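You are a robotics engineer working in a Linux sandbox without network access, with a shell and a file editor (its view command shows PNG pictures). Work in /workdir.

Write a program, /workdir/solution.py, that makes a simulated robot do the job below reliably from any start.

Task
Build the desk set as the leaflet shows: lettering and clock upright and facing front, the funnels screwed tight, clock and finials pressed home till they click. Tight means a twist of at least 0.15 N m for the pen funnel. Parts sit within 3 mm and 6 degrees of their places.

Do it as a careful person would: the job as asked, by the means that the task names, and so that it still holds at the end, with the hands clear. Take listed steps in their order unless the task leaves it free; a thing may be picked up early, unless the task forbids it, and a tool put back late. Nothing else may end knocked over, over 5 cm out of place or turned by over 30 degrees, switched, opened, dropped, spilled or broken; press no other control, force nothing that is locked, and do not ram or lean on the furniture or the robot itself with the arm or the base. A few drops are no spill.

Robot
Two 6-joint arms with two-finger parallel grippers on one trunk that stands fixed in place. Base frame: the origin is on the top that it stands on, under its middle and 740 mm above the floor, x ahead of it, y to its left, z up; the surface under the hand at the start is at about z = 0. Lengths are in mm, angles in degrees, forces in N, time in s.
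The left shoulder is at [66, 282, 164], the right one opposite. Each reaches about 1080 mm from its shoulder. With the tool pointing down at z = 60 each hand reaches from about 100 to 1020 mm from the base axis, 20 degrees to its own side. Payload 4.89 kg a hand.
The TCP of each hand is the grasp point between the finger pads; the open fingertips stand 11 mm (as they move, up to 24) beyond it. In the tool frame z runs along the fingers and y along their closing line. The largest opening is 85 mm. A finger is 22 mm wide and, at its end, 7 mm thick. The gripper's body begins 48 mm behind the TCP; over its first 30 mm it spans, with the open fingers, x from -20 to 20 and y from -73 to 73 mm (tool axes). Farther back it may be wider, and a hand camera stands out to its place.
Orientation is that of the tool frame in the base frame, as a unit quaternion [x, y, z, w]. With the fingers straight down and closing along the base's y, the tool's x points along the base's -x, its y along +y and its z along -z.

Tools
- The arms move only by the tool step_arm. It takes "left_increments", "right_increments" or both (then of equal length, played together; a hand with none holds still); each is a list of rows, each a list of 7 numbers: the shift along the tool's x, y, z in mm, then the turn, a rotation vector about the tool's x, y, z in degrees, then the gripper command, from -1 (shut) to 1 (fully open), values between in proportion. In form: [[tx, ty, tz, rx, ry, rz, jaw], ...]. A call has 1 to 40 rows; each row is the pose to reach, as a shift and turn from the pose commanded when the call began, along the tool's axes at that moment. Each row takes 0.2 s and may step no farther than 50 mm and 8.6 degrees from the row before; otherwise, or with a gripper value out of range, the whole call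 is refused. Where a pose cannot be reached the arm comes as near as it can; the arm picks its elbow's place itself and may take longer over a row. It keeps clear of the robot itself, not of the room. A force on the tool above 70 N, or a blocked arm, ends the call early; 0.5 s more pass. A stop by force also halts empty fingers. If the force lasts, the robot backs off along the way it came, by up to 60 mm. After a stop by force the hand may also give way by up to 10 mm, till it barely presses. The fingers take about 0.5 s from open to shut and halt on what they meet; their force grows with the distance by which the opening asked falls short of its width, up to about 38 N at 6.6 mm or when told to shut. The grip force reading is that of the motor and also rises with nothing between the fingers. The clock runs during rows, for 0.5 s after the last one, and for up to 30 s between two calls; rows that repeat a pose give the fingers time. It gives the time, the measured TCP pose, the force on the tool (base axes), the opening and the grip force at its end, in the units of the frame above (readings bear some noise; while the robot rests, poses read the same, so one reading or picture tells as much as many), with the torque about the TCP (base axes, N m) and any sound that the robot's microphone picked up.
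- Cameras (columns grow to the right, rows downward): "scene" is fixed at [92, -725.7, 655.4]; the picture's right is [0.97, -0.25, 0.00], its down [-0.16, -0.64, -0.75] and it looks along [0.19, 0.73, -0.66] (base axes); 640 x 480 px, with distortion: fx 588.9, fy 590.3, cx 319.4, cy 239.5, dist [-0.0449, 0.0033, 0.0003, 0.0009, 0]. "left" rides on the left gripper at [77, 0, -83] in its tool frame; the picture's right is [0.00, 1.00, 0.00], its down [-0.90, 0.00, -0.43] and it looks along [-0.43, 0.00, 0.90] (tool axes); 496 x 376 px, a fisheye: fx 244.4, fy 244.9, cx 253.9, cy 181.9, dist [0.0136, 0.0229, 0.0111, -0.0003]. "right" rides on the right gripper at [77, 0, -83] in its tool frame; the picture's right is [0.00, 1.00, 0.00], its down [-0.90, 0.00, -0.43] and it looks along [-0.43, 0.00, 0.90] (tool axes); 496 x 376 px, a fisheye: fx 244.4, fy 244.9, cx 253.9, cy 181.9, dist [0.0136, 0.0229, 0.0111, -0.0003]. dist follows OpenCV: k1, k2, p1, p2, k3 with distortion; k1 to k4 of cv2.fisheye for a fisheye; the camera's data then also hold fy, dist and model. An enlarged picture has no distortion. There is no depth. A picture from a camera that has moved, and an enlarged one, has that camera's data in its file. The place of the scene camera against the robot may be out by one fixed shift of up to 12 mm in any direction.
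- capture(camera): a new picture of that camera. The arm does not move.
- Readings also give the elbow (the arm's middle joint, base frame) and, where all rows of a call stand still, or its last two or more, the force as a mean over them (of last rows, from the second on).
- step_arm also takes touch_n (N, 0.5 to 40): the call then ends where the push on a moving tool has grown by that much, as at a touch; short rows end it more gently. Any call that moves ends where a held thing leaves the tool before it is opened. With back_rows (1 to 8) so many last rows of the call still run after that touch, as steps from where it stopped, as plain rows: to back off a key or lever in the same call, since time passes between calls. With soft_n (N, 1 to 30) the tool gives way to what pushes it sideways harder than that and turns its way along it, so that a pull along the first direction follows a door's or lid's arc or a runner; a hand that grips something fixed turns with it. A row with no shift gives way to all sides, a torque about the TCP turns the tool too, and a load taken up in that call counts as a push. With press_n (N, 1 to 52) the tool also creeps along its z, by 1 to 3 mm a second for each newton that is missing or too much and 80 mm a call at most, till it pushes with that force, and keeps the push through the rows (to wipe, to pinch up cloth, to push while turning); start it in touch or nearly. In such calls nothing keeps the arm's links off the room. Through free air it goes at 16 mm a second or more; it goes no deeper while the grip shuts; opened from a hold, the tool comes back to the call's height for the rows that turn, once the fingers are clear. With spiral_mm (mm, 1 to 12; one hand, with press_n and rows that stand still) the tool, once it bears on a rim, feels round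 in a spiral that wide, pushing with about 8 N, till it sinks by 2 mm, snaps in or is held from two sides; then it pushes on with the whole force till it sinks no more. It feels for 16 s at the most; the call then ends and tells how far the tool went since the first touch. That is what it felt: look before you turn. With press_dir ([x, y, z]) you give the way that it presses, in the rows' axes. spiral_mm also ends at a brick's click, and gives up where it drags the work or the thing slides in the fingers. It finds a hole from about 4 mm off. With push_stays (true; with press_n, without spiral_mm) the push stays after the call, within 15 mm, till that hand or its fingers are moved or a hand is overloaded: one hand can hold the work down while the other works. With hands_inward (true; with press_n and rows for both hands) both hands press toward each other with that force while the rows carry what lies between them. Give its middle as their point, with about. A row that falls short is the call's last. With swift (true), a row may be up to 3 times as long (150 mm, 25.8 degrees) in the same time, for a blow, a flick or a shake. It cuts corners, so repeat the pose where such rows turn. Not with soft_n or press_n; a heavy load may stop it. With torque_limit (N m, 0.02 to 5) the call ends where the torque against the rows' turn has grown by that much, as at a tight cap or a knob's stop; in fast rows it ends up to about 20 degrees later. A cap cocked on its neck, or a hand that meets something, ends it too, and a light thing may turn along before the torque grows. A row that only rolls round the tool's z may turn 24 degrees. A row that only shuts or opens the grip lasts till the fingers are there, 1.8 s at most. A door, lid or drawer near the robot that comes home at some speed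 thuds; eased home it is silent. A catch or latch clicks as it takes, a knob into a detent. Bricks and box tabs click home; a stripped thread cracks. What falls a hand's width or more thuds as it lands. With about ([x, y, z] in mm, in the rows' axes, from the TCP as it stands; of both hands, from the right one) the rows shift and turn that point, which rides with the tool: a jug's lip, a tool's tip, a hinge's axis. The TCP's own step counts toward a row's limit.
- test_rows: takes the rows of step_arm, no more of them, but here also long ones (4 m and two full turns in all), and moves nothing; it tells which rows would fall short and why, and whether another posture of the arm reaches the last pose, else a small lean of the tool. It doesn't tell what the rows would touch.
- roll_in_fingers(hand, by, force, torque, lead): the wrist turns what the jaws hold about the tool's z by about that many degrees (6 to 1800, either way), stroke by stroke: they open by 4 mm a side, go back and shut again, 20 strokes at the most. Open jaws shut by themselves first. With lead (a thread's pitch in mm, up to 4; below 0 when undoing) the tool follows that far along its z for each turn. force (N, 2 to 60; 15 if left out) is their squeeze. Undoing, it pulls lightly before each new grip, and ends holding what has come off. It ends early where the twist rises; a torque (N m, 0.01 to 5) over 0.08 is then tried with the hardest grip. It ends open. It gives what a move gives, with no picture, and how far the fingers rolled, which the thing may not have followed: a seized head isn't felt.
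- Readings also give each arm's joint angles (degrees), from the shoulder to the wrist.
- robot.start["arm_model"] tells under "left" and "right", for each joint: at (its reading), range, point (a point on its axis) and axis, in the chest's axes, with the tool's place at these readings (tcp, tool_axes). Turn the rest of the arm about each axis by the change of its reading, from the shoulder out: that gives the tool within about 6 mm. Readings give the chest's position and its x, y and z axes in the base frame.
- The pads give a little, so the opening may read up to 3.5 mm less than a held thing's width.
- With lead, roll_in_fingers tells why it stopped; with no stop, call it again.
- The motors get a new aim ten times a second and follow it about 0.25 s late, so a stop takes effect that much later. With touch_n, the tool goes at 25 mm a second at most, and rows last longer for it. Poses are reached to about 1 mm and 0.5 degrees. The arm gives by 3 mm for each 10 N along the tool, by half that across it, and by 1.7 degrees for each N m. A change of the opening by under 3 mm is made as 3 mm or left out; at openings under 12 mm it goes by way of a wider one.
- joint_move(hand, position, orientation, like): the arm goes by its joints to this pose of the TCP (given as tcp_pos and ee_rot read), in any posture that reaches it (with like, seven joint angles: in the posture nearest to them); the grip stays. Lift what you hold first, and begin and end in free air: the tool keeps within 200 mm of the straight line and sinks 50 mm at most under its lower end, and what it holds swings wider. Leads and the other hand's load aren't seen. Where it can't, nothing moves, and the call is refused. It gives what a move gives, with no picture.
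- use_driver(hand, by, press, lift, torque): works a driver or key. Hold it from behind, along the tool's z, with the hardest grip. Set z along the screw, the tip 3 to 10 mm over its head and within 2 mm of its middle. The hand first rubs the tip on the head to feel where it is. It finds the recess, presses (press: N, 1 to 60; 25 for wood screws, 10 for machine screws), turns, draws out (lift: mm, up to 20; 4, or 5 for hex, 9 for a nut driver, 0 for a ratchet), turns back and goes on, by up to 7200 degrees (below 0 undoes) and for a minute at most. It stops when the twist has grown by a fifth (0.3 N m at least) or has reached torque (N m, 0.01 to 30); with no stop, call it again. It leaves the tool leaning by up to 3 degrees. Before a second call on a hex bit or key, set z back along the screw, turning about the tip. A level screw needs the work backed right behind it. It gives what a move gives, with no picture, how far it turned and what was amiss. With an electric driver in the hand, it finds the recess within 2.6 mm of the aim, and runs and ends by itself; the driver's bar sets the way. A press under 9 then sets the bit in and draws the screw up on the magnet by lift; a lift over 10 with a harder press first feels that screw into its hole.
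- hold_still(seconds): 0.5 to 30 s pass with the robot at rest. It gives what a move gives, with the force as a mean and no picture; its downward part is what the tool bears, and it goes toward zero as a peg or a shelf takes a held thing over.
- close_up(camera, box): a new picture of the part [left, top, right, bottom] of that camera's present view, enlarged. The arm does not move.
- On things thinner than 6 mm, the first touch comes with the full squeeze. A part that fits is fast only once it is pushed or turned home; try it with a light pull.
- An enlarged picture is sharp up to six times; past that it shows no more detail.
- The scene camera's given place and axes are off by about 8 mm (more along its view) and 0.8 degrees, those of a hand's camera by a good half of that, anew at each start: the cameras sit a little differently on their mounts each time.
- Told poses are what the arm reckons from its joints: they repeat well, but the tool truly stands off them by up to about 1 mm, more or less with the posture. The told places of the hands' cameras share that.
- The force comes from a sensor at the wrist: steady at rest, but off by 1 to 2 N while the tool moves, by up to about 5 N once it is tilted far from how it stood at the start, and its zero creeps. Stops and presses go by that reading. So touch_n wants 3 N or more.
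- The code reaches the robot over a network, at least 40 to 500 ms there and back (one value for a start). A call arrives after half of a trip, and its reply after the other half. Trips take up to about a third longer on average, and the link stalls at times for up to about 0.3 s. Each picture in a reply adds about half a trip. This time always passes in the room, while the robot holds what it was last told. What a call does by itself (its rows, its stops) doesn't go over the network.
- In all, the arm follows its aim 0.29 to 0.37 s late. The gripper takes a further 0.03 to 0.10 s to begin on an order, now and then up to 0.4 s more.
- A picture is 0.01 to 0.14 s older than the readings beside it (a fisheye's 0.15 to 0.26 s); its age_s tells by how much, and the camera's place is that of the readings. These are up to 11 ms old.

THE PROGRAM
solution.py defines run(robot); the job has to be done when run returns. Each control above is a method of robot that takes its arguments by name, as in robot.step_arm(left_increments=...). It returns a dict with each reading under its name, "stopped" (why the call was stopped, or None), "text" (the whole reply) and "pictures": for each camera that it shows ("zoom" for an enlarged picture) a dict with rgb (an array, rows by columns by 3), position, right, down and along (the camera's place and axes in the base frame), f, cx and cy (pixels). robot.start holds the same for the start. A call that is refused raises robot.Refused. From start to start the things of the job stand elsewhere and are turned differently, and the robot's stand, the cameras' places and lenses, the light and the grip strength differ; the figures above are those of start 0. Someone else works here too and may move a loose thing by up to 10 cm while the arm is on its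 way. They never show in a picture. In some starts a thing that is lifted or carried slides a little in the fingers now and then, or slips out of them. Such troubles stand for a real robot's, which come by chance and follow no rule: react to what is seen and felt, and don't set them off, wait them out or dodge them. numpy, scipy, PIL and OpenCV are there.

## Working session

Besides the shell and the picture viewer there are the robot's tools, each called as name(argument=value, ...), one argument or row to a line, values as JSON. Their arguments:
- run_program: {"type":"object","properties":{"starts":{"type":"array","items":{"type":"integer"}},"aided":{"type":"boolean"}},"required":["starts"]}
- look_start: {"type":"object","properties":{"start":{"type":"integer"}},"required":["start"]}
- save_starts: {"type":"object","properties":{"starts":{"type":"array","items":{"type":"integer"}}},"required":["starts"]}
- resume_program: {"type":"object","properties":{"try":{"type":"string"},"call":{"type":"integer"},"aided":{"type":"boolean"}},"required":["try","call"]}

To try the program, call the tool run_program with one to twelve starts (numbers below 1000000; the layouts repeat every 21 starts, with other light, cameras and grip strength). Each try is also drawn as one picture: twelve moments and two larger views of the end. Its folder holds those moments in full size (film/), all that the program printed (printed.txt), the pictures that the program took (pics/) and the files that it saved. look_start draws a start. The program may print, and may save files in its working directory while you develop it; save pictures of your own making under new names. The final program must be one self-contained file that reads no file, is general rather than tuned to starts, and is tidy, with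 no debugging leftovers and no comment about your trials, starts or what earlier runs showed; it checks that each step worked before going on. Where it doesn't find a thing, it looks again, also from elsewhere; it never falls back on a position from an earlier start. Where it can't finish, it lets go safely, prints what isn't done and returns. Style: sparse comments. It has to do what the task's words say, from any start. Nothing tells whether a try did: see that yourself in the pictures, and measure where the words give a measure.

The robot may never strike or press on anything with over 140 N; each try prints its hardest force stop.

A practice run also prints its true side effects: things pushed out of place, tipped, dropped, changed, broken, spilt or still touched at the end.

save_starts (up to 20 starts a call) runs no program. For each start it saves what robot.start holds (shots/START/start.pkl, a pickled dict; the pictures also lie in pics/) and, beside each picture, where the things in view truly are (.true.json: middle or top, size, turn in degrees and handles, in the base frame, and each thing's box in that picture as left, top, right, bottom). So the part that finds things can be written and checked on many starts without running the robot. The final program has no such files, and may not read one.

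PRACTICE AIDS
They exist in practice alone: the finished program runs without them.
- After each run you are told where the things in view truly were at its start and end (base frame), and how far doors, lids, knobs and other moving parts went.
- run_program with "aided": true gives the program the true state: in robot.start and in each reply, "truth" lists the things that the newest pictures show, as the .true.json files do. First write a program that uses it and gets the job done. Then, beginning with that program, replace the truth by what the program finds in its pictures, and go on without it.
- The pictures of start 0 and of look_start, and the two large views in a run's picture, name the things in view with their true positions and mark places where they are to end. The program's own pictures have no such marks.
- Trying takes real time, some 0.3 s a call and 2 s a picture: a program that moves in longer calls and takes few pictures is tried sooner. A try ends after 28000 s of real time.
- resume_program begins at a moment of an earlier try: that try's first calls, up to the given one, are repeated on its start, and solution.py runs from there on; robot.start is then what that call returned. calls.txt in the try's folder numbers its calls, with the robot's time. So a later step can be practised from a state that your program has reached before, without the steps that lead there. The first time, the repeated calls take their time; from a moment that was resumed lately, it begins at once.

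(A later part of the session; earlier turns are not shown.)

run_program(
  starts=[13,15,16,17],
)

```text
start 13: the program ran to its end; ended at 1096 s after 583 calls; force stops 0; side effects: none; picture: runs/034_start13/film.png
truly, at the start (base frame, mm): marble base middle [260.0, -30.0, 20.0], turned -83.0 degrees; brass rosette middle [255.0, -340.0, 5.0], turned 123.0 degrees; desk pen middle [399.0, 255.0, 81.0], turned -82.0 degrees; slotted pillar middle [250.0, 236.0, 51.0], turned -82.0 degrees; brass rosette middle [358.0, -353.0, 5.0], turned -122.0 degrees; desk pen middle [408.0, 202.0, 81.0], turned -82.0 degrees; slotted pillar middle [258.0, 180.0, 51.0], turned -172.0 degrees; engraved sign middle [328.0, 219.0, 41.0], turned -82.0 degrees; clock case middle [403.0, 30.0, 11.0], turned -21.0 degrees; pen funnel middle [418.0, -213.0, 19.0], turned -46.0 degrees; ball finial middle [234.0, -205.0, 25.0], turned -90.0 degrees; pen funnel middle [390.0, -256.0, 23.0], turned 155.0 degrees; ball finial middle [247.0, -241.0, 19.0], turned -111.0 degrees; desk set leaflet middle [625.0, -49.0, 133.0], turned -89.0 degrees; desk set rack middle [328.0, 219.0, 18.0], turned -82.0 degrees; pen barrel middle [399.0, -469.0, 49.0], turned -90.0 degrees
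truly, at the end (base frame, mm): marble base middle [260.0, -30.0, 20.0], turned -83.0 degrees; brass rosette middle [255.0, -340.0, 5.0], turned 123.0 degrees; desk pen middle [399.0, 255.0, 81.0], turned -82.0 degrees; slotted pillar middle [250.0, 236.0, 51.0], turned -82.0 degrees; brass rosette middle [358.0, -353.0, 5.0], turned -122.0 degrees; desk pen middle [408.0, 202.0, 81.0], turned -82.0 degrees; slotted pillar middle [258.0, 180.0, 51.0], turned -172.0 degrees; engraved sign middle [328.0, 219.0, 41.0], turned -82.0 degrees; clock case middle [286.0, -28.0, 56.0], turned -83.0 degrees; pen funnel middle [418.0, -213.0, 19.0], turned -46.0 degrees; ball finial middle [234.0, -205.0, 25.0], turned -90.0 degrees; pen funnel middle [390.0, -256.0, 23.0], turned 155.0 degrees; ball finial middle [247.0, -241.0, 19.0], turned -111.0 degrees; clock insert middle [415.0, -36.0, 9.0], turned -14.0 degrees; pen barrel middle [279.0, -469.0, 49.0], turned -90.0 degrees; pen barrel middle [319.0, -469.0, 49.0], turned -90.0 degrees
 242 Trying again: the clock slid in the fingers.
 256 Trying again: the clock slid in the fingers.
 276 Trying again: the clock had to be put down.
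 456 Trying again: no clock is to be seen.
 581 Trying again: no clock is to be seen.
 706 Trying again: no clock is to be seen.
 832 Trying again: no clock is to be seen.
 959 Trying again: no clock is to be seen.
1090 Trying again: no clock is to be seen.
1096 Not done: clock, pillar, pillar, sign, finial, finial, rosette, rosette, funnel, funnel, pen, pen.

start 15: the program ran to its end; ended at 751 s after 435 calls; force stops 0; side effects: none; picture: runs/034_start15/film.png
truly, at the start (base frame, mm): marble base middle [160.0, 33.0, 20.0], turned 112.0 degrees; brass rosette middle [356.0, -277.0, 5.0], turned 33.0 degrees; desk pen middle [344.0, 262.0, 81.0], turned -97.0 degrees; slotted pillar middle [188.0, 266.0, 51.0], turned -90.0 degrees; brass rosette middle [51.0, -158.0, 5.0], turned 80.0 degrees; desk pen middle [340.0, 209.0, 81.0], turned -90.0 degrees; slotted pillar middle [188.0, 210.0, 51.0], turned 180.0 degrees; engraved sign middle [263.0, 237.0, 41.0], turned -90.0 degrees; clock case middle [348.0, 9.0, 11.0], turned -91.0 degrees; pen funnel middle [340.0, -152.0, 42.0], turned -90.0 degrees; ball finial middle [200.0, -151.0, 25.0], turned -90.0 degrees; pen funnel middle [359.0, -191.0, 23.0], turned 148.0 degrees; ball finial middle [200.0, -207.0, 25.0], turned -90.0 degrees; clock insert middle [256.0, 357.0, 9.0], turned 22.0 degrees; pen barrel middle [349.0, -419.0, 49.0], turned -90.0 degrees; pen refill middle [349.0, -472.0, 55.0], turned -90.0 degrees
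truly, at the end (base frame, mm): marble base middle [160.0, 33.0, 20.0], turned 112.0 degrees; brass rosette middle [356.0, -277.0, 5.0], turned 33.0 degrees; desk pen middle [343.0, 263.0, 80.0], turned -107.0 degrees; slotted pillar middle [174.0, 88.0, 39.0], turned -68.0 degrees; brass rosette middle [51.0, -158.0, 5.0], turned 80.0 degrees; desk pen middle [341.0, 207.0, 80.0], turned -77.0 degrees; slotted pillar middle [209.0, 3.0, 39.0], turned 112.0 degrees; engraved sign middle [313.0, 47.0, 17.0], turned 111.0 degrees; clock case middle [136.0, 23.0, 56.0], turned 113.0 degrees; pen funnel middle [340.0, -152.0, 42.0], turned -90.0 degrees; ball finial middle [200.0, -151.0, 25.0], turned -90.0 degrees; pen funnel middle [359.0, -191.0, 23.0], turned 148.0 degrees; ball finial middle [200.0, -207.0, 25.0], turned -90.0 degrees; clock insert middle [147.0, 28.0, 72.0], turned 113.0 degrees; pen barrel middle [269.0, -419.0, 49.0], turned -90.0 degrees; pen barrel middle [309.0, -419.0, 49.0], turned -90.0 degrees
 298 The clock looks askew, but can no longer be moved.
 360 Trying again: the cased clock is not where it was.
 629 Trying again: the sign does not meet the pin.
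 644 Trying again: the sign does not meet the pin.
 659 Trying again: the sign does not meet the pin.
 675 Trying again: the sign does not meet the pin.
 690 Trying again: the sign does not meet the pin.
 706 Trying again: the sign does not meet the pin.
 721 Trying again: the sign does not meet the pin.
 736 Trying again: the sign does not meet the pin.
 751 Not done: sign, finial, finial, rosette, rosette, funnel, funnel, pen, pen.

start 16: the program ran to its end; ended at 660 s after 306 calls; force stops 0; side effects: none; picture: runs/034_start16/film.png
truly, at the start (base frame, mm): marble base middle [147.0, 172.0, 20.0], turned -155.0 degrees; brass rosette middle [380.0, 136.0, 5.0], turned 100.0 degrees; desk pen middle [367.0, 485.0, 81.0], turned -52.0 degrees; slotted pillar middle [247.0, 394.0, 51.0], turned -52.0 degrees; brass rosette middle [190.0, -40.0, 5.0], turned 45.0 degrees; desk pen middle [402.0, 444.0, 81.0], turned -52.0 degrees; slotted pillar middle [282.0, 350.0, 51.0], turned -142.0 degrees; engraved sign middle [324.0, 418.0, 41.0], turned -52.0 degrees; clock case middle [179.0, -167.0, 11.0], turned 44.0 degrees; pen funnel middle [417.0, 3.0, 42.0], turned -94.0 degrees; ball finial middle [277.0, 13.0, 25.0], turned -94.0 degrees; pen funnel middle [424.0, -60.0, 23.0], turned 121.0 degrees; ball finial middle [287.0, -44.0, 19.0], turned 147.0 degrees; clock insert middle [531.0, 470.0, 9.0], turned 164.0 degrees; trim board middle [345.0, -20.0, 11.0], turned -94.0 degrees; desk set leaflet middle [615.0, 61.0, 133.0], turned -91.0 degrees
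truly, at the end (base frame, mm): marble base middle [147.0, 172.0, 20.0], turned -155.0 degrees; brass rosette middle [380.0, 136.0, 5.0], turned 100.0 degrees; desk pen middle [367.0, 485.0, 81.0], turned -52.0 degrees; slotted pillar middle [247.0, 394.0, 51.0], turned -52.0 degrees; brass rosette middle [190.0, -40.0, 5.0], turned 45.0 degrees; desk pen middle [402.0, 444.0, 81.0], turned -52.0 degrees; slotted pillar middle [282.0, 350.0, 51.0], turned -142.0 degrees; engraved sign middle [324.0, 418.0, 41.0], turned -52.0 degrees; clock case middle [158.0, 149.0, 56.0], turned -155.0 degrees; pen funnel middle [417.0, 3.0, 42.0], turned -94.0 degrees; ball finial middle [277.0, 13.0, 25.0], turned -94.0 degrees; pen funnel middle [424.0, -60.0, 23.0], turned 121.0 degrees; ball finial middle [287.0, -44.0, 19.0], turned 147.0 degrees; clock insert middle [156.0, -202.0, 9.0], turned -115.0 degrees; pen refill middle [279.0, -322.0, 55.0], turned -90.0 degrees; pen refill middle [319.0, -322.0, 55.0], turned -90.0 degrees
 138 Trying again: the clock case slid in the fingers.
 398 Trying again: the other hand does not get behind the clock case.
 413 Trying again: the clock had to be put down.
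 562 Trying again: the other hand does not get behind the clock case.
 578 Trying again: the other hand does not get behind the clock case.
 594 Trying again: the other hand does not get behind the clock case.
 611 Trying again: the other hand does not get behind the clock case.
 628 Trying again: the other hand does not get behind the clock case.
 644 Trying again: the other hand does not get behind the clock case.
 660 Not done: clock, pillar, pillar, sign, finial, finial, rosette, rosette, funnel, funnel, pen, pen.

start 17: the program ran to its end; ended at 1543 s after 599 calls; force stops 0; side effects: none; picture: runs/034_start17/film.png
truly, at the start (base frame, mm): marble base middle [275.0, -120.0, 20.0], turned -90.0 degrees; brass rosette middle [149.0, -41.0, 5.0], turned -52.0 degrees; desk pen middle [402.0, 136.0, 81.0], turned -105.0 degrees; slotted pillar middle [258.0, 176.0, 51.0], turned -105.0 degrees; brass rosette middle [405.0, -99.0, 5.0], turned 163.0 degrees; desk pen middle [390.0, 83.0, 81.0], turned -105.0 degrees; slotted pillar middle [244.0, 122.0, 51.0], turned 165.0 degrees; engraved sign middle [323.0, 130.0, 41.0], turned -105.0 degrees; clock case middle [413.0, -207.0, 11.0], turned -178.0 degrees; pen funnel middle [438.0, -307.0, 42.0], turned -86.0 degrees; ball finial middle [286.0, -315.0, 20.0], turned 40.0 degrees; pen funnel middle [442.0, -363.0, 42.0], turned -86.0 degrees; ball finial middle [292.0, -388.0, 19.0], turned -99.0 degrees; clock insert middle [123.0, 38.0, 9.0], turned 114.0 degrees; pen barrel middle [399.0, -569.0, 49.0], turned -90.0 degrees; pen barrel middle [359.0, -569.0, 49.0], turned -90.0 degrees
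truly, at the end (base frame, mm): marble base middle [274.0, -120.0, 20.0], turned -90.0 degrees; brass rosette middle [292.0, -32.0, 27.0], turned -70.0 degrees; desk pen middle [291.0, -210.0, 122.0], turned -136.0 degrees; slotted pillar middle [240.0, -166.0, 39.0], turned 90.0 degrees; brass rosette middle [292.0, -208.0, 27.0], turned 147.0 degrees; desk pen middle [294.0, -34.0, 122.0], turned -120.0 degrees; slotted pillar middle [241.0, -74.0, 39.0], turned -90.0 degrees; engraved sign middle [241.0, -120.0, 43.0], turned -90.0 degrees; clock case middle [301.0, -120.0, 56.0], turned -90.0 degrees; pen funnel middle [292.0, -32.0, 61.0], turned -63.0 degrees; ball finial middle [241.0, -74.0, 75.0], turned 112.0 degrees; pen funnel middle [292.0, -208.0, 61.0], turned -85.0 degrees; ball finial middle [240.0, -166.0, 75.0], turned -166.0 degrees; clock insert middle [289.0, -120.0, 72.0], turned -90.0 degrees; trim board middle [370.0, -340.0, 11.0], turned -86.0 degrees; pen barrel middle [279.0, -569.0, 49.0], turned -90.0 degrees
 836 Trying again: the finial has moved.
 937 Trying again: the left hand was stopped on its way: left hand out of reach, approached as far as the arm can.
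1543 The desk set is built.
```

```bash
cd /workdir && grep -n -A26 "ckpt.* clock$" runs/034_start13/log.txt | grep -v "found\|base \[" | head -48 | cut -c1-150; ./py dev/show.py 034_start13 | tr -d "'" | tr ',' '\n' | grep -v survey | sed -n 10,24p | tr '\n' ' '
```

```text
31: 196 ckpt 102 clock
32- 215   examined clock right [0.99] [ 0.4   0.12 -0.1 ]
33- 215   at [ 81.1  121.31   9.03] axis [0. 0. 1.] yaw -31.9 share 0.99 True
34- 215 clock right cost 13 tilt 57 to place
35- 226   pre-grasp [ 0.01  0.07  0.31 -0.11 -0.01  0.06] share 0.99
36- 230   feel None left -0.01 off [ 0.03  0.14  0.01 -0.03  0.06  0.18] F [-1.8  0.5 -0.2] 
37- 232   width 44.9 31.3 F [-1.6  0.9  0.2]
38: 235 ckpt 115 held clock
40- 240   host [-0.06  0.21 -0.07 -0.19 -0.06 -0.37] share 0.81
41- 242   load [ -0.63   0.43  -2.26   2.39 -26.06  -0.37] shares [0.14 0.74 0.75] 44.9
42- 242 Trying again: the clock slid in the fingers.
43: 245 ckpt 121 clock
44: 245 ckpt 121 held clock
46- 254   host [ 0.03  0.68 -0.06  0.43 -0.35 -0.21] share 0.83
47- 256   load [ -0.38   0.04  -1.92   1.04 -31.56  -0.61] shares [ 0.08 -0.01  0.52] 44.9
48- 256 Trying again: the clock slid in the fingers.
49: 258 ckpt 126 clock
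50- 276 Trying again: the clock had to be put down.
52- 308   verify clock case [-0.43  3.29  0.06 -5.43 -0.03 -0.03] share 0.92 cover 0.4
54- 311   verify clock case [-0.43  2.76 -0.35 -6.8  -0.18  0.11] share 0.99 cover 0.43
56- 316   verify clock case [ 0.5   1.79 -0.09 -6.69  0.24  0.4 ] share 0.87 cover 0.23
58- 326   verify clock case [-0.67  1.82  0.18 -6.52 -0.81 -0.67] share 0.82 cover 0.12
61- 377 ckpt 201 clock case
62- 412   examined clock case right [0.86] [ 0.29 -0.26  0.19]
63- 412   marks [ 2.13  0.   -1.16  0.  ]
64- 412   at [291.83 -25.28  56.15] axis [0.11 0.01 0.99] yaw -83.3 share 0.89 False
65- 412 clock case right cost 3 tilt 0 to place
66- 415   pre-grasp [ 0.04  0.48 -0.11  0.23  0.05  0.02] share 0.91
67- 419   feel None left -0.23 off [-0.07 -0.24  0.24 -0.04 -0.23  0.21] F [0.  0.9 0.1] 
68- 421   width 55.9 31.1 F [ 0.8 -1.9  0.9]
69- 423 ckpt 212 held clock case
71- 427   load [ 0.06  0.31  0.34  0.16  1.58 -0.15] shares [0.7  0.76] 55.9
73- 429   above [ 0.34  0.42 -0.55 -0.19  0.05  0.17]
74- 431   above [-0.15 -0.45 -0.04  0.28 -0.15  0.04]
75- 434   slid None False short -1.76 [-0.67 -0.72  1.78 -0.09  0.17 -0.06] F [0.6 0.9 7.7] 
--
77: 438 ckpt 223 clock
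79- 441   verify clock [ 0.09 -1.63  0.23  0.27  0.15 -0.02] share 0.12 cover -0.03
81- 447   verify clock [-0.05  1.57 -0.63 -1.6   1.56  0.04] share 0.13 cover -0.0
83- 456   verify clock [ 0.04  2.45 -0.81 -1.83 -2.44 -0.1 ] share 0.17 cover 0.01
84- 456 Trying again: no clock is to be seen.
86- 486   verify clock case [0.09 1.63 0.49 1.69 0.16 0.28] share 0.85 cover 0.7
89: 537 ckpt 294 clock
91- 566   verify clock [-0.02 -2.12  0.34  0.58 -0.09  0.02] share 0.12 cover -0.04
93- 571   verify clock [-0.07  1.7  -0.55 -1.51  4.26 -0.08] share 0.16 cover -0.0
95- 581   verify clock [-0.04  2.48 -0.75 -2.07 -4.42 -0.13] share 0.15 cover 0.01
96- 581 Trying again: no clock is to be seen.
98- 611   verify clock case [0.09 1.67 0.45 1.74 0.15 0.27] share 0.85 cover 0.69
 027 clock case done  028 clock  029 clock  030 clock pre  031 clock seat  032 clock seat  051 clock case done  052 clock case done  053 clock case done  054 clock case done  079 clock case  080 clock case  081 clock case pre  082 clock case seat  083 clock case near 
```

```bash
cd /workdir && ls && ls dev && wc -l dev/p*.py
```

```text
dev
pics
py
runs
shots
solution.py
start0
tab.py
an4.py
an5.py
brief.sh
build.sh
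ck.py
dims.py
ed.py
fake.py
load.py
mont.py
ov.py
p0_dbg.py
p1_core.py
p2_arm.py
p3_view.py
p4_kinds.py
p4_sight.py
p4_tfind.py
p5_space.py
p6_plan.py
p7_work.py
p8_dbg.py
resume.sh
show.py
tclock.py
tfind.py
tplan.py
tplan2.py
tplan3.py
why.py
x1.py
x2.py
x3.py
x4.py
x5.py
x6.py
x7.py
x8.py
x9.py
x_sign.py
xlib.py
xlib2.py
    55 dev/p0_dbg.py
    94 dev/p1_core.py
   229 dev/p2_arm.py
   102 dev/p3_view.py
   233 dev/p4_kinds.py
   219 dev/p4_sight.py
   233 dev/p4_tfind.py
   183 dev/p5_space.py
   233 dev/p6_plan.py
   771 dev/p7_work.py
     5 dev/p8_dbg.py
  2357 total
```

```bash
cd /workdir && cat dev/p0_dbg.py dev/p1_core.py dev/p2_arm.py
```

```text
import pickle, time, base64, types  # dbg
import numpy as np  # dbg
np.set_printoptions(precision=2, suppress=True, linewidth=200)  # dbg
SAVED, CLOCKS, CALLS, RESUME, TRUTH = {}, [], [0], None, {}  # dbg
STEPS, STOP, SKIP = [], None, ()  # dbg
def exit(): raise SystemExit  # dbg
import builtins, io  # dbg
LOG = io.StringIO()  # dbg
def log(*a): builtins.print('%4.0f' % CLOCKS[-1] if CLOCKS else '', *a, file=LOG if CALLS[0] else None)  # dbg
def print(*a): log(*a); CALLS[0] and builtins.print('%4.0f' % CLOCKS[-1] if CLOCKS else '', *a)  # dbg
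def keep(v, name, things=()):  # dbg
    import cv2  # dbg
    SAVED['%03d %s' % (sum('tool' in d for d in SAVED.values()), name)] = dict(png=cv2.imencode('.png', v.rgb)[1], f=v.f, centre=v.centre, tool=v.tool, width=v.width, name=v.hand.name, lens=v.hand.lens, white=v.hand.white,  # dbg
        things=[(t.kind.name, t.pose_in(v).copy(), t.sunk, t.holder is v.hand) for t in things])  # dbg
class Counted:  # dbg
    def __init__(self, robot):  # dbg
        self.robot, self.Refused, self.start = robot, robot.Refused, dict(robot.start)  # dbg
        if RESUME:  # dbg
            self.start.update(RESUME['start']); CALLS[0] = RESUME['call']  # dbg
    def __getattr__(self, name):  # dbg
        def call(**kw):  # dbg
            r = getattr(self.robot, name)(**kw); CALLS[0] += 1  # dbg
            if r.get('truth'): TRUTH['last'] = r['truth']  # dbg
            return r  # dbg
        return call  # dbg
def mark(cell, steps, name, **more):  # dbg
    ts = cell.things  # dbg
    at = lambda t: next((k for k, u in enumerate(ts) if u is t), None)  # dbg
    s = cell.robot.start  # dbg
    SAVED['ckpt %d %s' % (CALLS[0], name)] = dict(call=CALLS[0], more=more, fixed=list(cell.fixed), base=at(cell.base),  # dbg
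        start=dict(arm_model=s['arm_model'], pictures={n: {**s['pictures'][n], 'rgb': s['pictures'][n]['rgb'] * 0} for n in ('left', 'right')}),  # dbg
        things=[(t.kind.name, t.T.copy(), t.sunk, at(t.seat), t.settled) for t in ts], steps=[(at(p.thing), 0) for p in steps],  # dbg
        hands=[(h.lens, h.white, list(h.mounts), h.asked, h.held and (at(h.held.thing), h.held.pose, h.held.width, h.held.point)) for h in cell.hands])  # dbg
    log('ckpt', CALLS[0], name)  # dbg
def restore(cell, steps):  # dbg
    R = RESUME  # dbg
    kinds = {k.name: k for k in globals().values() if isinstance(k, Kind)}  # dbg
    ts = cell.things = [Thing(kinds[n], T, sunk) for n, T, sunk, _, _ in R['things']]  # dbg
    get = lambda k: None if k is None else ts[k]  # dbg
    for t, (*_, seat, settled) in zip(ts, R['things']): t.seat, t.settled, t.oriented, t.fitted = get(seat), settled, seat == R['base'], seat == R['base']  # dbg
    if len(R['steps']) < len(steps): steps.pop(1); steps[0].kind = CASED_CLOCK  # dbg
    for p, (k, done) in zip(steps, R['steps']): p.thing = get(k)  # dbg
    cell.base, cell.fixed = get(R['base']), R['fixed']  # dbg
    for h in cell.hands: h.calibrated = True  # dbg
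    for h, (h.lens, h.white, h.mounts, h.asked, held) in zip(cell.hands, R['hands']):  # dbg
        if held: h.held = Load(ts[held[0]], *(tuple(held[1:]) + (ts[held[0]].kind.grips[0].point,))[:3]); ts[held[0]].holder = h; ts[held[0]].oriented = True  # dbg
    return R['more']  # dbg
def truths(*words):  # dbg
    for t in TRUTH.get('last', ()):  # dbg
        if any(w in t['name'] for w in words): log('    true', t['name'], t['centre'], 'yaw', t['yaw'], 'tilt', t['tilt'])  # dbg
def balk(hand, reply):  # dbg
    other = Hand(hand.robot, 'left' if hand.name == 'right' else 'right'); other.reply = reply  # dbg
    a, b = arm_beads(hand, hand.q, hand.width), arm_beads(other, other.q, other.width)  # dbg
    d = np.linalg.norm(a[:, None, :3] - b[:, :3], axis=2) - a[:, 3:] - b[:, 3]  # dbg
    log('    balk', hand.name, hand.q.round(1).tolist(), other.q.round(1).tolist(), hand.width, other.width, 'gap %.1f' % d.min(), np.unravel_index(d.argmin(), d.shape), 'trunk %.1f' % block_gap(TRUNK, a[6:]))  # dbg
"""Builds the desk set in the leaflet's order with two arms, guided by the hand cameras."""
import itertools
import re
from collections import Counter

import cv2
import numpy as np
from scipy.optimize import least_squares
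from scipy.spatial.transform import Rotation

X, Y, Z = np.eye(3)


class Trouble(Exception):
    """A step did not work; the caller may try it again."""


class Lost(Trouble):
    """A thing is not where it was seen."""


# ---------------------------------------------------------------- frames

def frame(p=(0, 0, 0), R=np.eye(3)):
    T = np.eye(4)
    T[:3, :3], T[:3, 3] = R, p
    return T


def shift(x=0.0, y=0.0, z=0.0):
    return frame((x, y, z))


def turn(axis, degrees):
    return frame(R=cv2.Rodrigues(np.asarray(axis, float) * np.radians(degrees))[0])


def inv(T):
    return frame(-T[:3, :3].T @ T[:3, 3], T[:3, :3].T)


def apply(T, points):
    return np.asarray(points, float) @ T[:3, :3].T + T[:3, 3]


def unit(v):
    return v / (np.linalg.norm(v, axis=-1, keepdims=True) + 1e-12)


def rotvec(R):
    return np.degrees(Rotation.from_matrix(R[:3, :3]).as_rotvec())


def twist(v):
    """The frame with shift v[:3] and rotation vector v[3:] (degrees)."""
    return frame(v[:3], turn(v[3:], 1)[:3, :3])


def untwist(T):
    return np.r_[T[:3, 3], rotvec(T)]


def moved(T, v):
    return frame(T[:3, 3] + v, T[:3, :3])


def yaw_of(T):
    return np.degrees(np.arctan2(T[1, 0], T[0, 0]))


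def angle_between(a, b):
    return np.degrees(np.arccos(np.clip(unit(a) @ unit(b), -1, 1)))


def wrap(degrees, period=360):
    return (degrees + period / 2) % period - period / 2


def heading(degrees):
    return np.array([np.cos(np.radians(degrees)), np.sin(np.radians(degrees)), 0])


def upright(p, yaw=0.0):
    return frame(p) @ turn(Z, yaw)


DOWN = turn(Y, 180)


def line(A, B, step=45.0, degrees=7.5):
    """Poses from A (left out) to B, no farther apart than the given steps."""
    v = untwist(inv(A) @ B)
    n = int(np.ceil(max(np.linalg.norm(v[:3]) / step, np.linalg.norm(v[3:]) / degrees, 1)))
    return [A @ twist(v * k / n) for k in range(1, n + 1)]


# ---------------------------------------------------------------- arm model

OPEN, EMPTY = 85.0, 0.8
JOINT_RANGE = np.array([[-165, 165], [-90, 107], [12, 161], [-61, 268], [12, 165], [-172, 172]], float)
LENS = frame((76.7, 0, -82.9), np.c_[[0, 1, 0], [-0.9027, 0, -0.4302], [-0.4302, 0, 0.9027]])
LENS[:3, :3] = Rotation.from_matrix(LENS[:3, :3]).as_matrix()


def tip(width):
    """How far the fingertips stand beyond the TCP at this opening."""
    return np.sqrt(57.15 ** 2 - (width / 2 - 5.7) ** 2) - 32.7


def beads(a, b, radius, n):
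    return np.c_[np.linspace(a, b, n), np.full(n, radius)]


def finger_beads(width):
    """Spheres that fill both fingers and their links, in the tool frame."""
    y, t = width / 2, tip(width)
    knuckle = np.array([0, y + 22.5 + 31 * (1 - width / OPEN) * (1 - 0.1 * width / OPEN) - 4, t - 95 + 6 * (1 - width / OPEN)])
    side = [beads((x, y + 3.6, t - 3.6), (x, y + 3.6, t - 35), 3.6, 8) for x in (-7.4, 0, 7.4)]
    side += [beads((x, y + 0.6, t - 0.6), (x, y + 4.4, t - 0.6), 0.6, 2) for x in (-10.5, 10.5)]
    side += [beads((0, y + 5.5, t - 12), (0, y + 6, t - 36), 5.5, 5)]
    for x in (-7, 7):
        side += [beads((x, y + 8, t - 45), (x, y + 25, t - 50), 7.5, 3),
                 beads((x, y + 25, t - 50), knuckle + (x, 0, 0), 7.5, 6),
                 beads((x * 1.8, y + 6, t - 47), (x * 1.8, 13, -77), 7, 6)]
    side = np.vstack(side)
    return np.vstack([side, side * [1, -1, 1, 1]])


PALM = np.vstack([beads((0, 0, -66), (0, 0, -66), 20, 1), beads((0, -26, -84), (0, 26, -84), 22, 4),
                  beads((0, 0, -118), (0, 0, -150), 43, 3), beads((-41, 0, -90), (-41, 0, -108), 20, 2),
                  beads((82, -3, -96), (82, 3, -96), 22, 2), beads((45, 0, -118), (66, 0, -108), 13, 3)])


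def link_beads():
    """Spheres round the arm as weights on its foot, elbow, wrist and four axes, with their radii."""
    foot, elbow, wrist, up, n, a, z = np.eye(7)
    w = wrist + 134 * n
    upper = [beads(foot - 160 * up, foot - 160 * up, 77, 1), beads(foot - 110 * up, foot + 10 * up, 62, 4),
             beads(foot + 50 * n, foot + 155 * n, 63, 4), beads(foot + 138 * n, elbow + 138 * n, 53, 12)]
    fore = [beads(elbow + 150 * n, elbow + 10 * n, 62, 4), beads(elbow + 7 * n, wrist + 7 * n, 44, 12)]
    hand = [beads(wrist - 10 * n, w, 45, 5), beads(w - 25 * a, w + 100 * a, 45, 5),
            beads(w + 100 * a - 25 * z, w + 100 * a + 90 * z, 44, 5)]
    return np.vstack(upper + fore + hand)


LINKS = link_beads()
UPPER, FORE, WRIST = slice(0, 21), slice(21, 37), slice(37, 52)


def dot(a, b):
    return np.sum(a * b, axis=-1, keepdims=True)


def level_axes(q1):
    return (np.concatenate(v, -1) for v in ([np.cos(q1), np.sin(q1), 0 * q1], [-np.sin(q1), np.cos(q1), 0 * q1]))


class Arm:
    """Kinematics of one arm, for single poses or stacks; the left arm is the right one's mirror image."""

    def __init__(self, foot):
        self.foot = np.array([foot[0], -abs(foot[1]), 164.0])
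        self.mirror = np.array([1, -np.sign(foot[1]), 1.0])

    def chain(self, q):
        q1, q2, q3, q4, q5, q6 = np.split(np.radians(q), 6, axis=-1)
        u, n = level_axes(q1)
        elbow = self.foot + 425 * (np.sin(q2) * u + np.cos(q2) * Z)
        wrist = elbow + 392 * (np.sin(q2 + q3) * u + np.cos(q2 + q3) * Z)
        pitch = q2 + q3 - q4
        a = np.cos(pitch) * u - np.sin(pitch) * Z
        z = -np.sin(q5) * (np.cos(pitch) * Z + np.sin(pitch) * u) + np.cos(q5) * n
        x = -a * np.cos(q6) - np.cross(z, a) * np.sin(q6)
        return np.stack([self.foot + 0 * n, elbow, wrist, Z + 0 * n, n, a, z, x], -2) * self.mirror

    def pose(self, q):
        _, _, wrist, _, n, a, z, x = np.moveaxis(self.chain(q), -2, 0)
        T = np.zeros(x.shape[:-1] + (4, 4))
        T[..., :3, :], T[..., 3, 3] = np.stack([x, np.cross(z, x), z, wrist + 134 * n + 100 * a + 242 * z], -1), 1
        return T

    def joints(self, T):
        """The elbow-up joint angles for tool poses; NaN where they are out of range."""
        x, z = T[..., :3, 0] * self.mirror, T[..., :3, 2] * self.mirror
        w = T[..., :3, 3] * self.mirror - 242 * z - self.foot
        reach = np.maximum(np.hypot(w[..., :1], w[..., 1:2]), 135)
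        q1 = np.arctan2(w[..., 1:2], w[..., :1]) - np.arcsin(134 / reach)
        u, n = level_axes(q1)
        a = unit(np.cross(z, n))
        r, h = dot(w - 100 * a, u), dot(w - 100 * a, Z)
        bend = np.clip((r * r + h * h - 425 ** 2 - 392 ** 2) / (2 * 425 * 392), -1, 1)
        q3 = np.arccos(bend)
        q2 = np.arctan2(r, h) - np.arctan2(392 * np.sin(q3), 425 + 392 * bend)
        q = np.degrees(np.concatenate([q1, q2, q3, q2 + q3 - np.arctan2(-dot(a, Z), dot(a, u)),
                                       np.arccos(np.clip(dot(z, n), -1, 1)),
                                       np.arctan2(-dot(x, np.cross(z, a)), -dot(x, a))], -1))
        q[..., 0], q[..., 3] = wrap(q[..., 0]), wrap(q[..., 3] - 103) + 103
        fine = np.all((q >= JOINT_RANGE[:, 0]) & (q <= JOINT_RANGE[:, 1]), axis=-1, keepdims=True) & (reach > 150)
        return np.where(fine, q, np.nan)

    def links(self, q):
        return with_radii(LINKS[:, :7] @ self.chain(q)[..., :7, :], LINKS[:, 7])


def with_radii(centres, radii):
    return np.concatenate([centres, np.broadcast_to(radii[:, None], centres.shape[:-1] + (1,))], -1)


def carried(T, spheres):
    return with_radii(spheres[:, :3] @ np.swapaxes(T[..., :3, :3], -1, -2) + T[..., None, :3, 3], spheres[:, 3])


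def gap_between(a, b):
    """The least distance between two sets of spheres, or between each pair of two stacks of sets."""
    p, q = a[..., :3], np.swapaxes(b[..., :3], -1, -2)
    d = np.sqrt(np.abs(dot(p, p) + np.sum(q * q, axis=-2, keepdims=True) - 2 * p @ q))
    return (d - a[..., 3:] - b[..., None, :, 3]).min((-1, -2))


def block(low, high, T=np.eye(4)):
    low, high = np.array(low, float), np.array(high, float)
    return T @ frame((low + high) / 2), (high - low) / 2


def rod(radius, low, high, x=0.0, y=0.0):
    return shift(x, y, (low + high) / 2), np.array([radius, (high - low) / 2])


def block_gap(blocks, spheres, far=60.0):
    """The least distance, up to far, from blocks and rods to a set of spheres or to each set of a stack."""
    flat = spheres.reshape(-1, 4)
    centres, least = np.ascontiguousarray(flat[:, :3].T), np.full(len(flat), far)
    low, high = (flat[:, :3] - flat[:, 3:]).min(0) - far, (flat[:, :3] + flat[:, 3:]).max(0) + far
    for T, half in blocks:
        extent = np.abs(T[:3, :3]) @ half[[0, -2, -1]]
        if np.all((T[:3, 3] + extent > low) & (T[:3, 3] - extent < high)):
            d = np.abs(T[:3, :3].T @ (centres - T[:3, 3:]))
            d = (d if len(half) == 3 else np.array([np.hypot(d[0], d[1]), d[2]])) - half[:, None]
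            distance = np.sqrt((np.maximum(d, 0) ** 2).sum(0)) + np.minimum(d.max(0), 0)
            least = np.minimum(least, distance - flat[:, 3])
    return least.reshape(spheres.shape[:-1]).min(-1)


TRUNK = [block((-50, -50, 0), (50, 50, 92)), block((-130, -28, 85), (68, 28, 114)),
         block((-26, -26, 0), (26, 26, 1100), shift(z=100) @ turn(Y, -15))]
TABLE = block((-2000, -2000, -500), (2000, 2000, 0))


class Hand:
    """One arm's controls and readings."""

    def __init__(self, robot, name):
        self.robot, self.name = robot, name
        self.arm = Arm(robot.start['arm_model'][name]['point'][0])
        self.optics = robot.start['pictures'][name]
        self.reply, self.sounds = robot.start, ''
        self.lens, self.calibrated, self.mounts, self.white = LENS.copy(), False, [], None
        self.asked, self.held, self.refused = OPEN, None, []

    def read(self, what):
        return np.array(self.reply[f'{self.name}_{what}'], float)

    @property
    def T(self):
        return frame(self.read('tcp_pos'), Rotation.from_quat(self.read('ee_rot')).as_matrix())

    @property
    def width(self):
        return float(self.read('gripper_width'))

    @property
    def q(self):
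        return np.delete(self.read('joint angles'), 2)

    def rows(self, poses, width):
        jaw, here = float(np.clip(width / 42.5 - 1, -1, 1)), inv(self.T)
        return {f'{self.name}_increments': [[*map(float, untwist(here @ P)), jaw] for P in poses]}

    def note(self, reply):
        self.reply = reply
        CLOCKS.append(reply['t'])  # dbg
        for k in set(reply) - set(self.robot.start) - {'stopped'}:  # dbg
            if not any(w in k for w in ('joints allow', 'mean force', 'stopped in row')): log('    reply', k, str(reply[k])[:150])  # dbg
        if any('out of reach' in k for k in reply): balk(self, reply)  # dbg
        self.sounds += ' '.join(str(v) for k, v in reply.items() if 'sound' in k or 'hear' in k)
        return reply['stopped'] or next((k for k in reply if 'out of reach' in k), None)

    def balks(self, reply, poses):
        """Whether the reply tells of a pose that the arm can't take; its posture is avoided from then on."""
        words = next((v for k, v in reply.items() if 'out of reach' in k or 'fall short' in k), None)
        if words:
            q = self.arm.joints(poses[int(re.search(r'\d+', words)[0]) - 1])
            self.refused += [q] * bool(np.isfinite(q).all())
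            log('    balks', self.name, q.round(1).tolist(), words[:90])  # dbg
        return bool(words)

    def reaches(self, *poses):
        poses = [P for A, B in zip([self.T, *poses], poses) for P in line(A, B, 15.0)]
        return not self.balks(self.robot.test_rows(**self.rows(poses, self.asked)), poses)

    def play(self, poses, width=None, **options):
        """Runs through the poses; returns why it stopped early, or None."""
        self.asked = self.asked if width is None else width
        poses = poses if options else poses + poses[-1:] * 2
        while poses:
            poses = [P for A, B in zip([self.T, *poses], poses) for P in line(A, B, 48.0, 7.6)]
            n, here = 1, inv(self.T)
            while n < min(40, len(poses)) and np.linalg.norm(rotvec(here @ poses[n])) < 95:
                n += 1
            why = self.note(self.robot.step_arm(**self.rows(poses[:n], self.asked), **options))
            if self.held and (self.width < EMPTY or 'left the tool' in (why or '')):
                raise Trouble(f'the {self.held.thing.kind.name} slipped')
            if self.balks(self.reply, poses) or why:
                return why
            poses = poses[n:]
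        return None

    def move(self, goal, width=None, step=44.0, **options):
        return self.play(line(self.T, goal, step), width, **options)

    def jaws(self, width):
        self.play([self.T], width)
        return self.width
```

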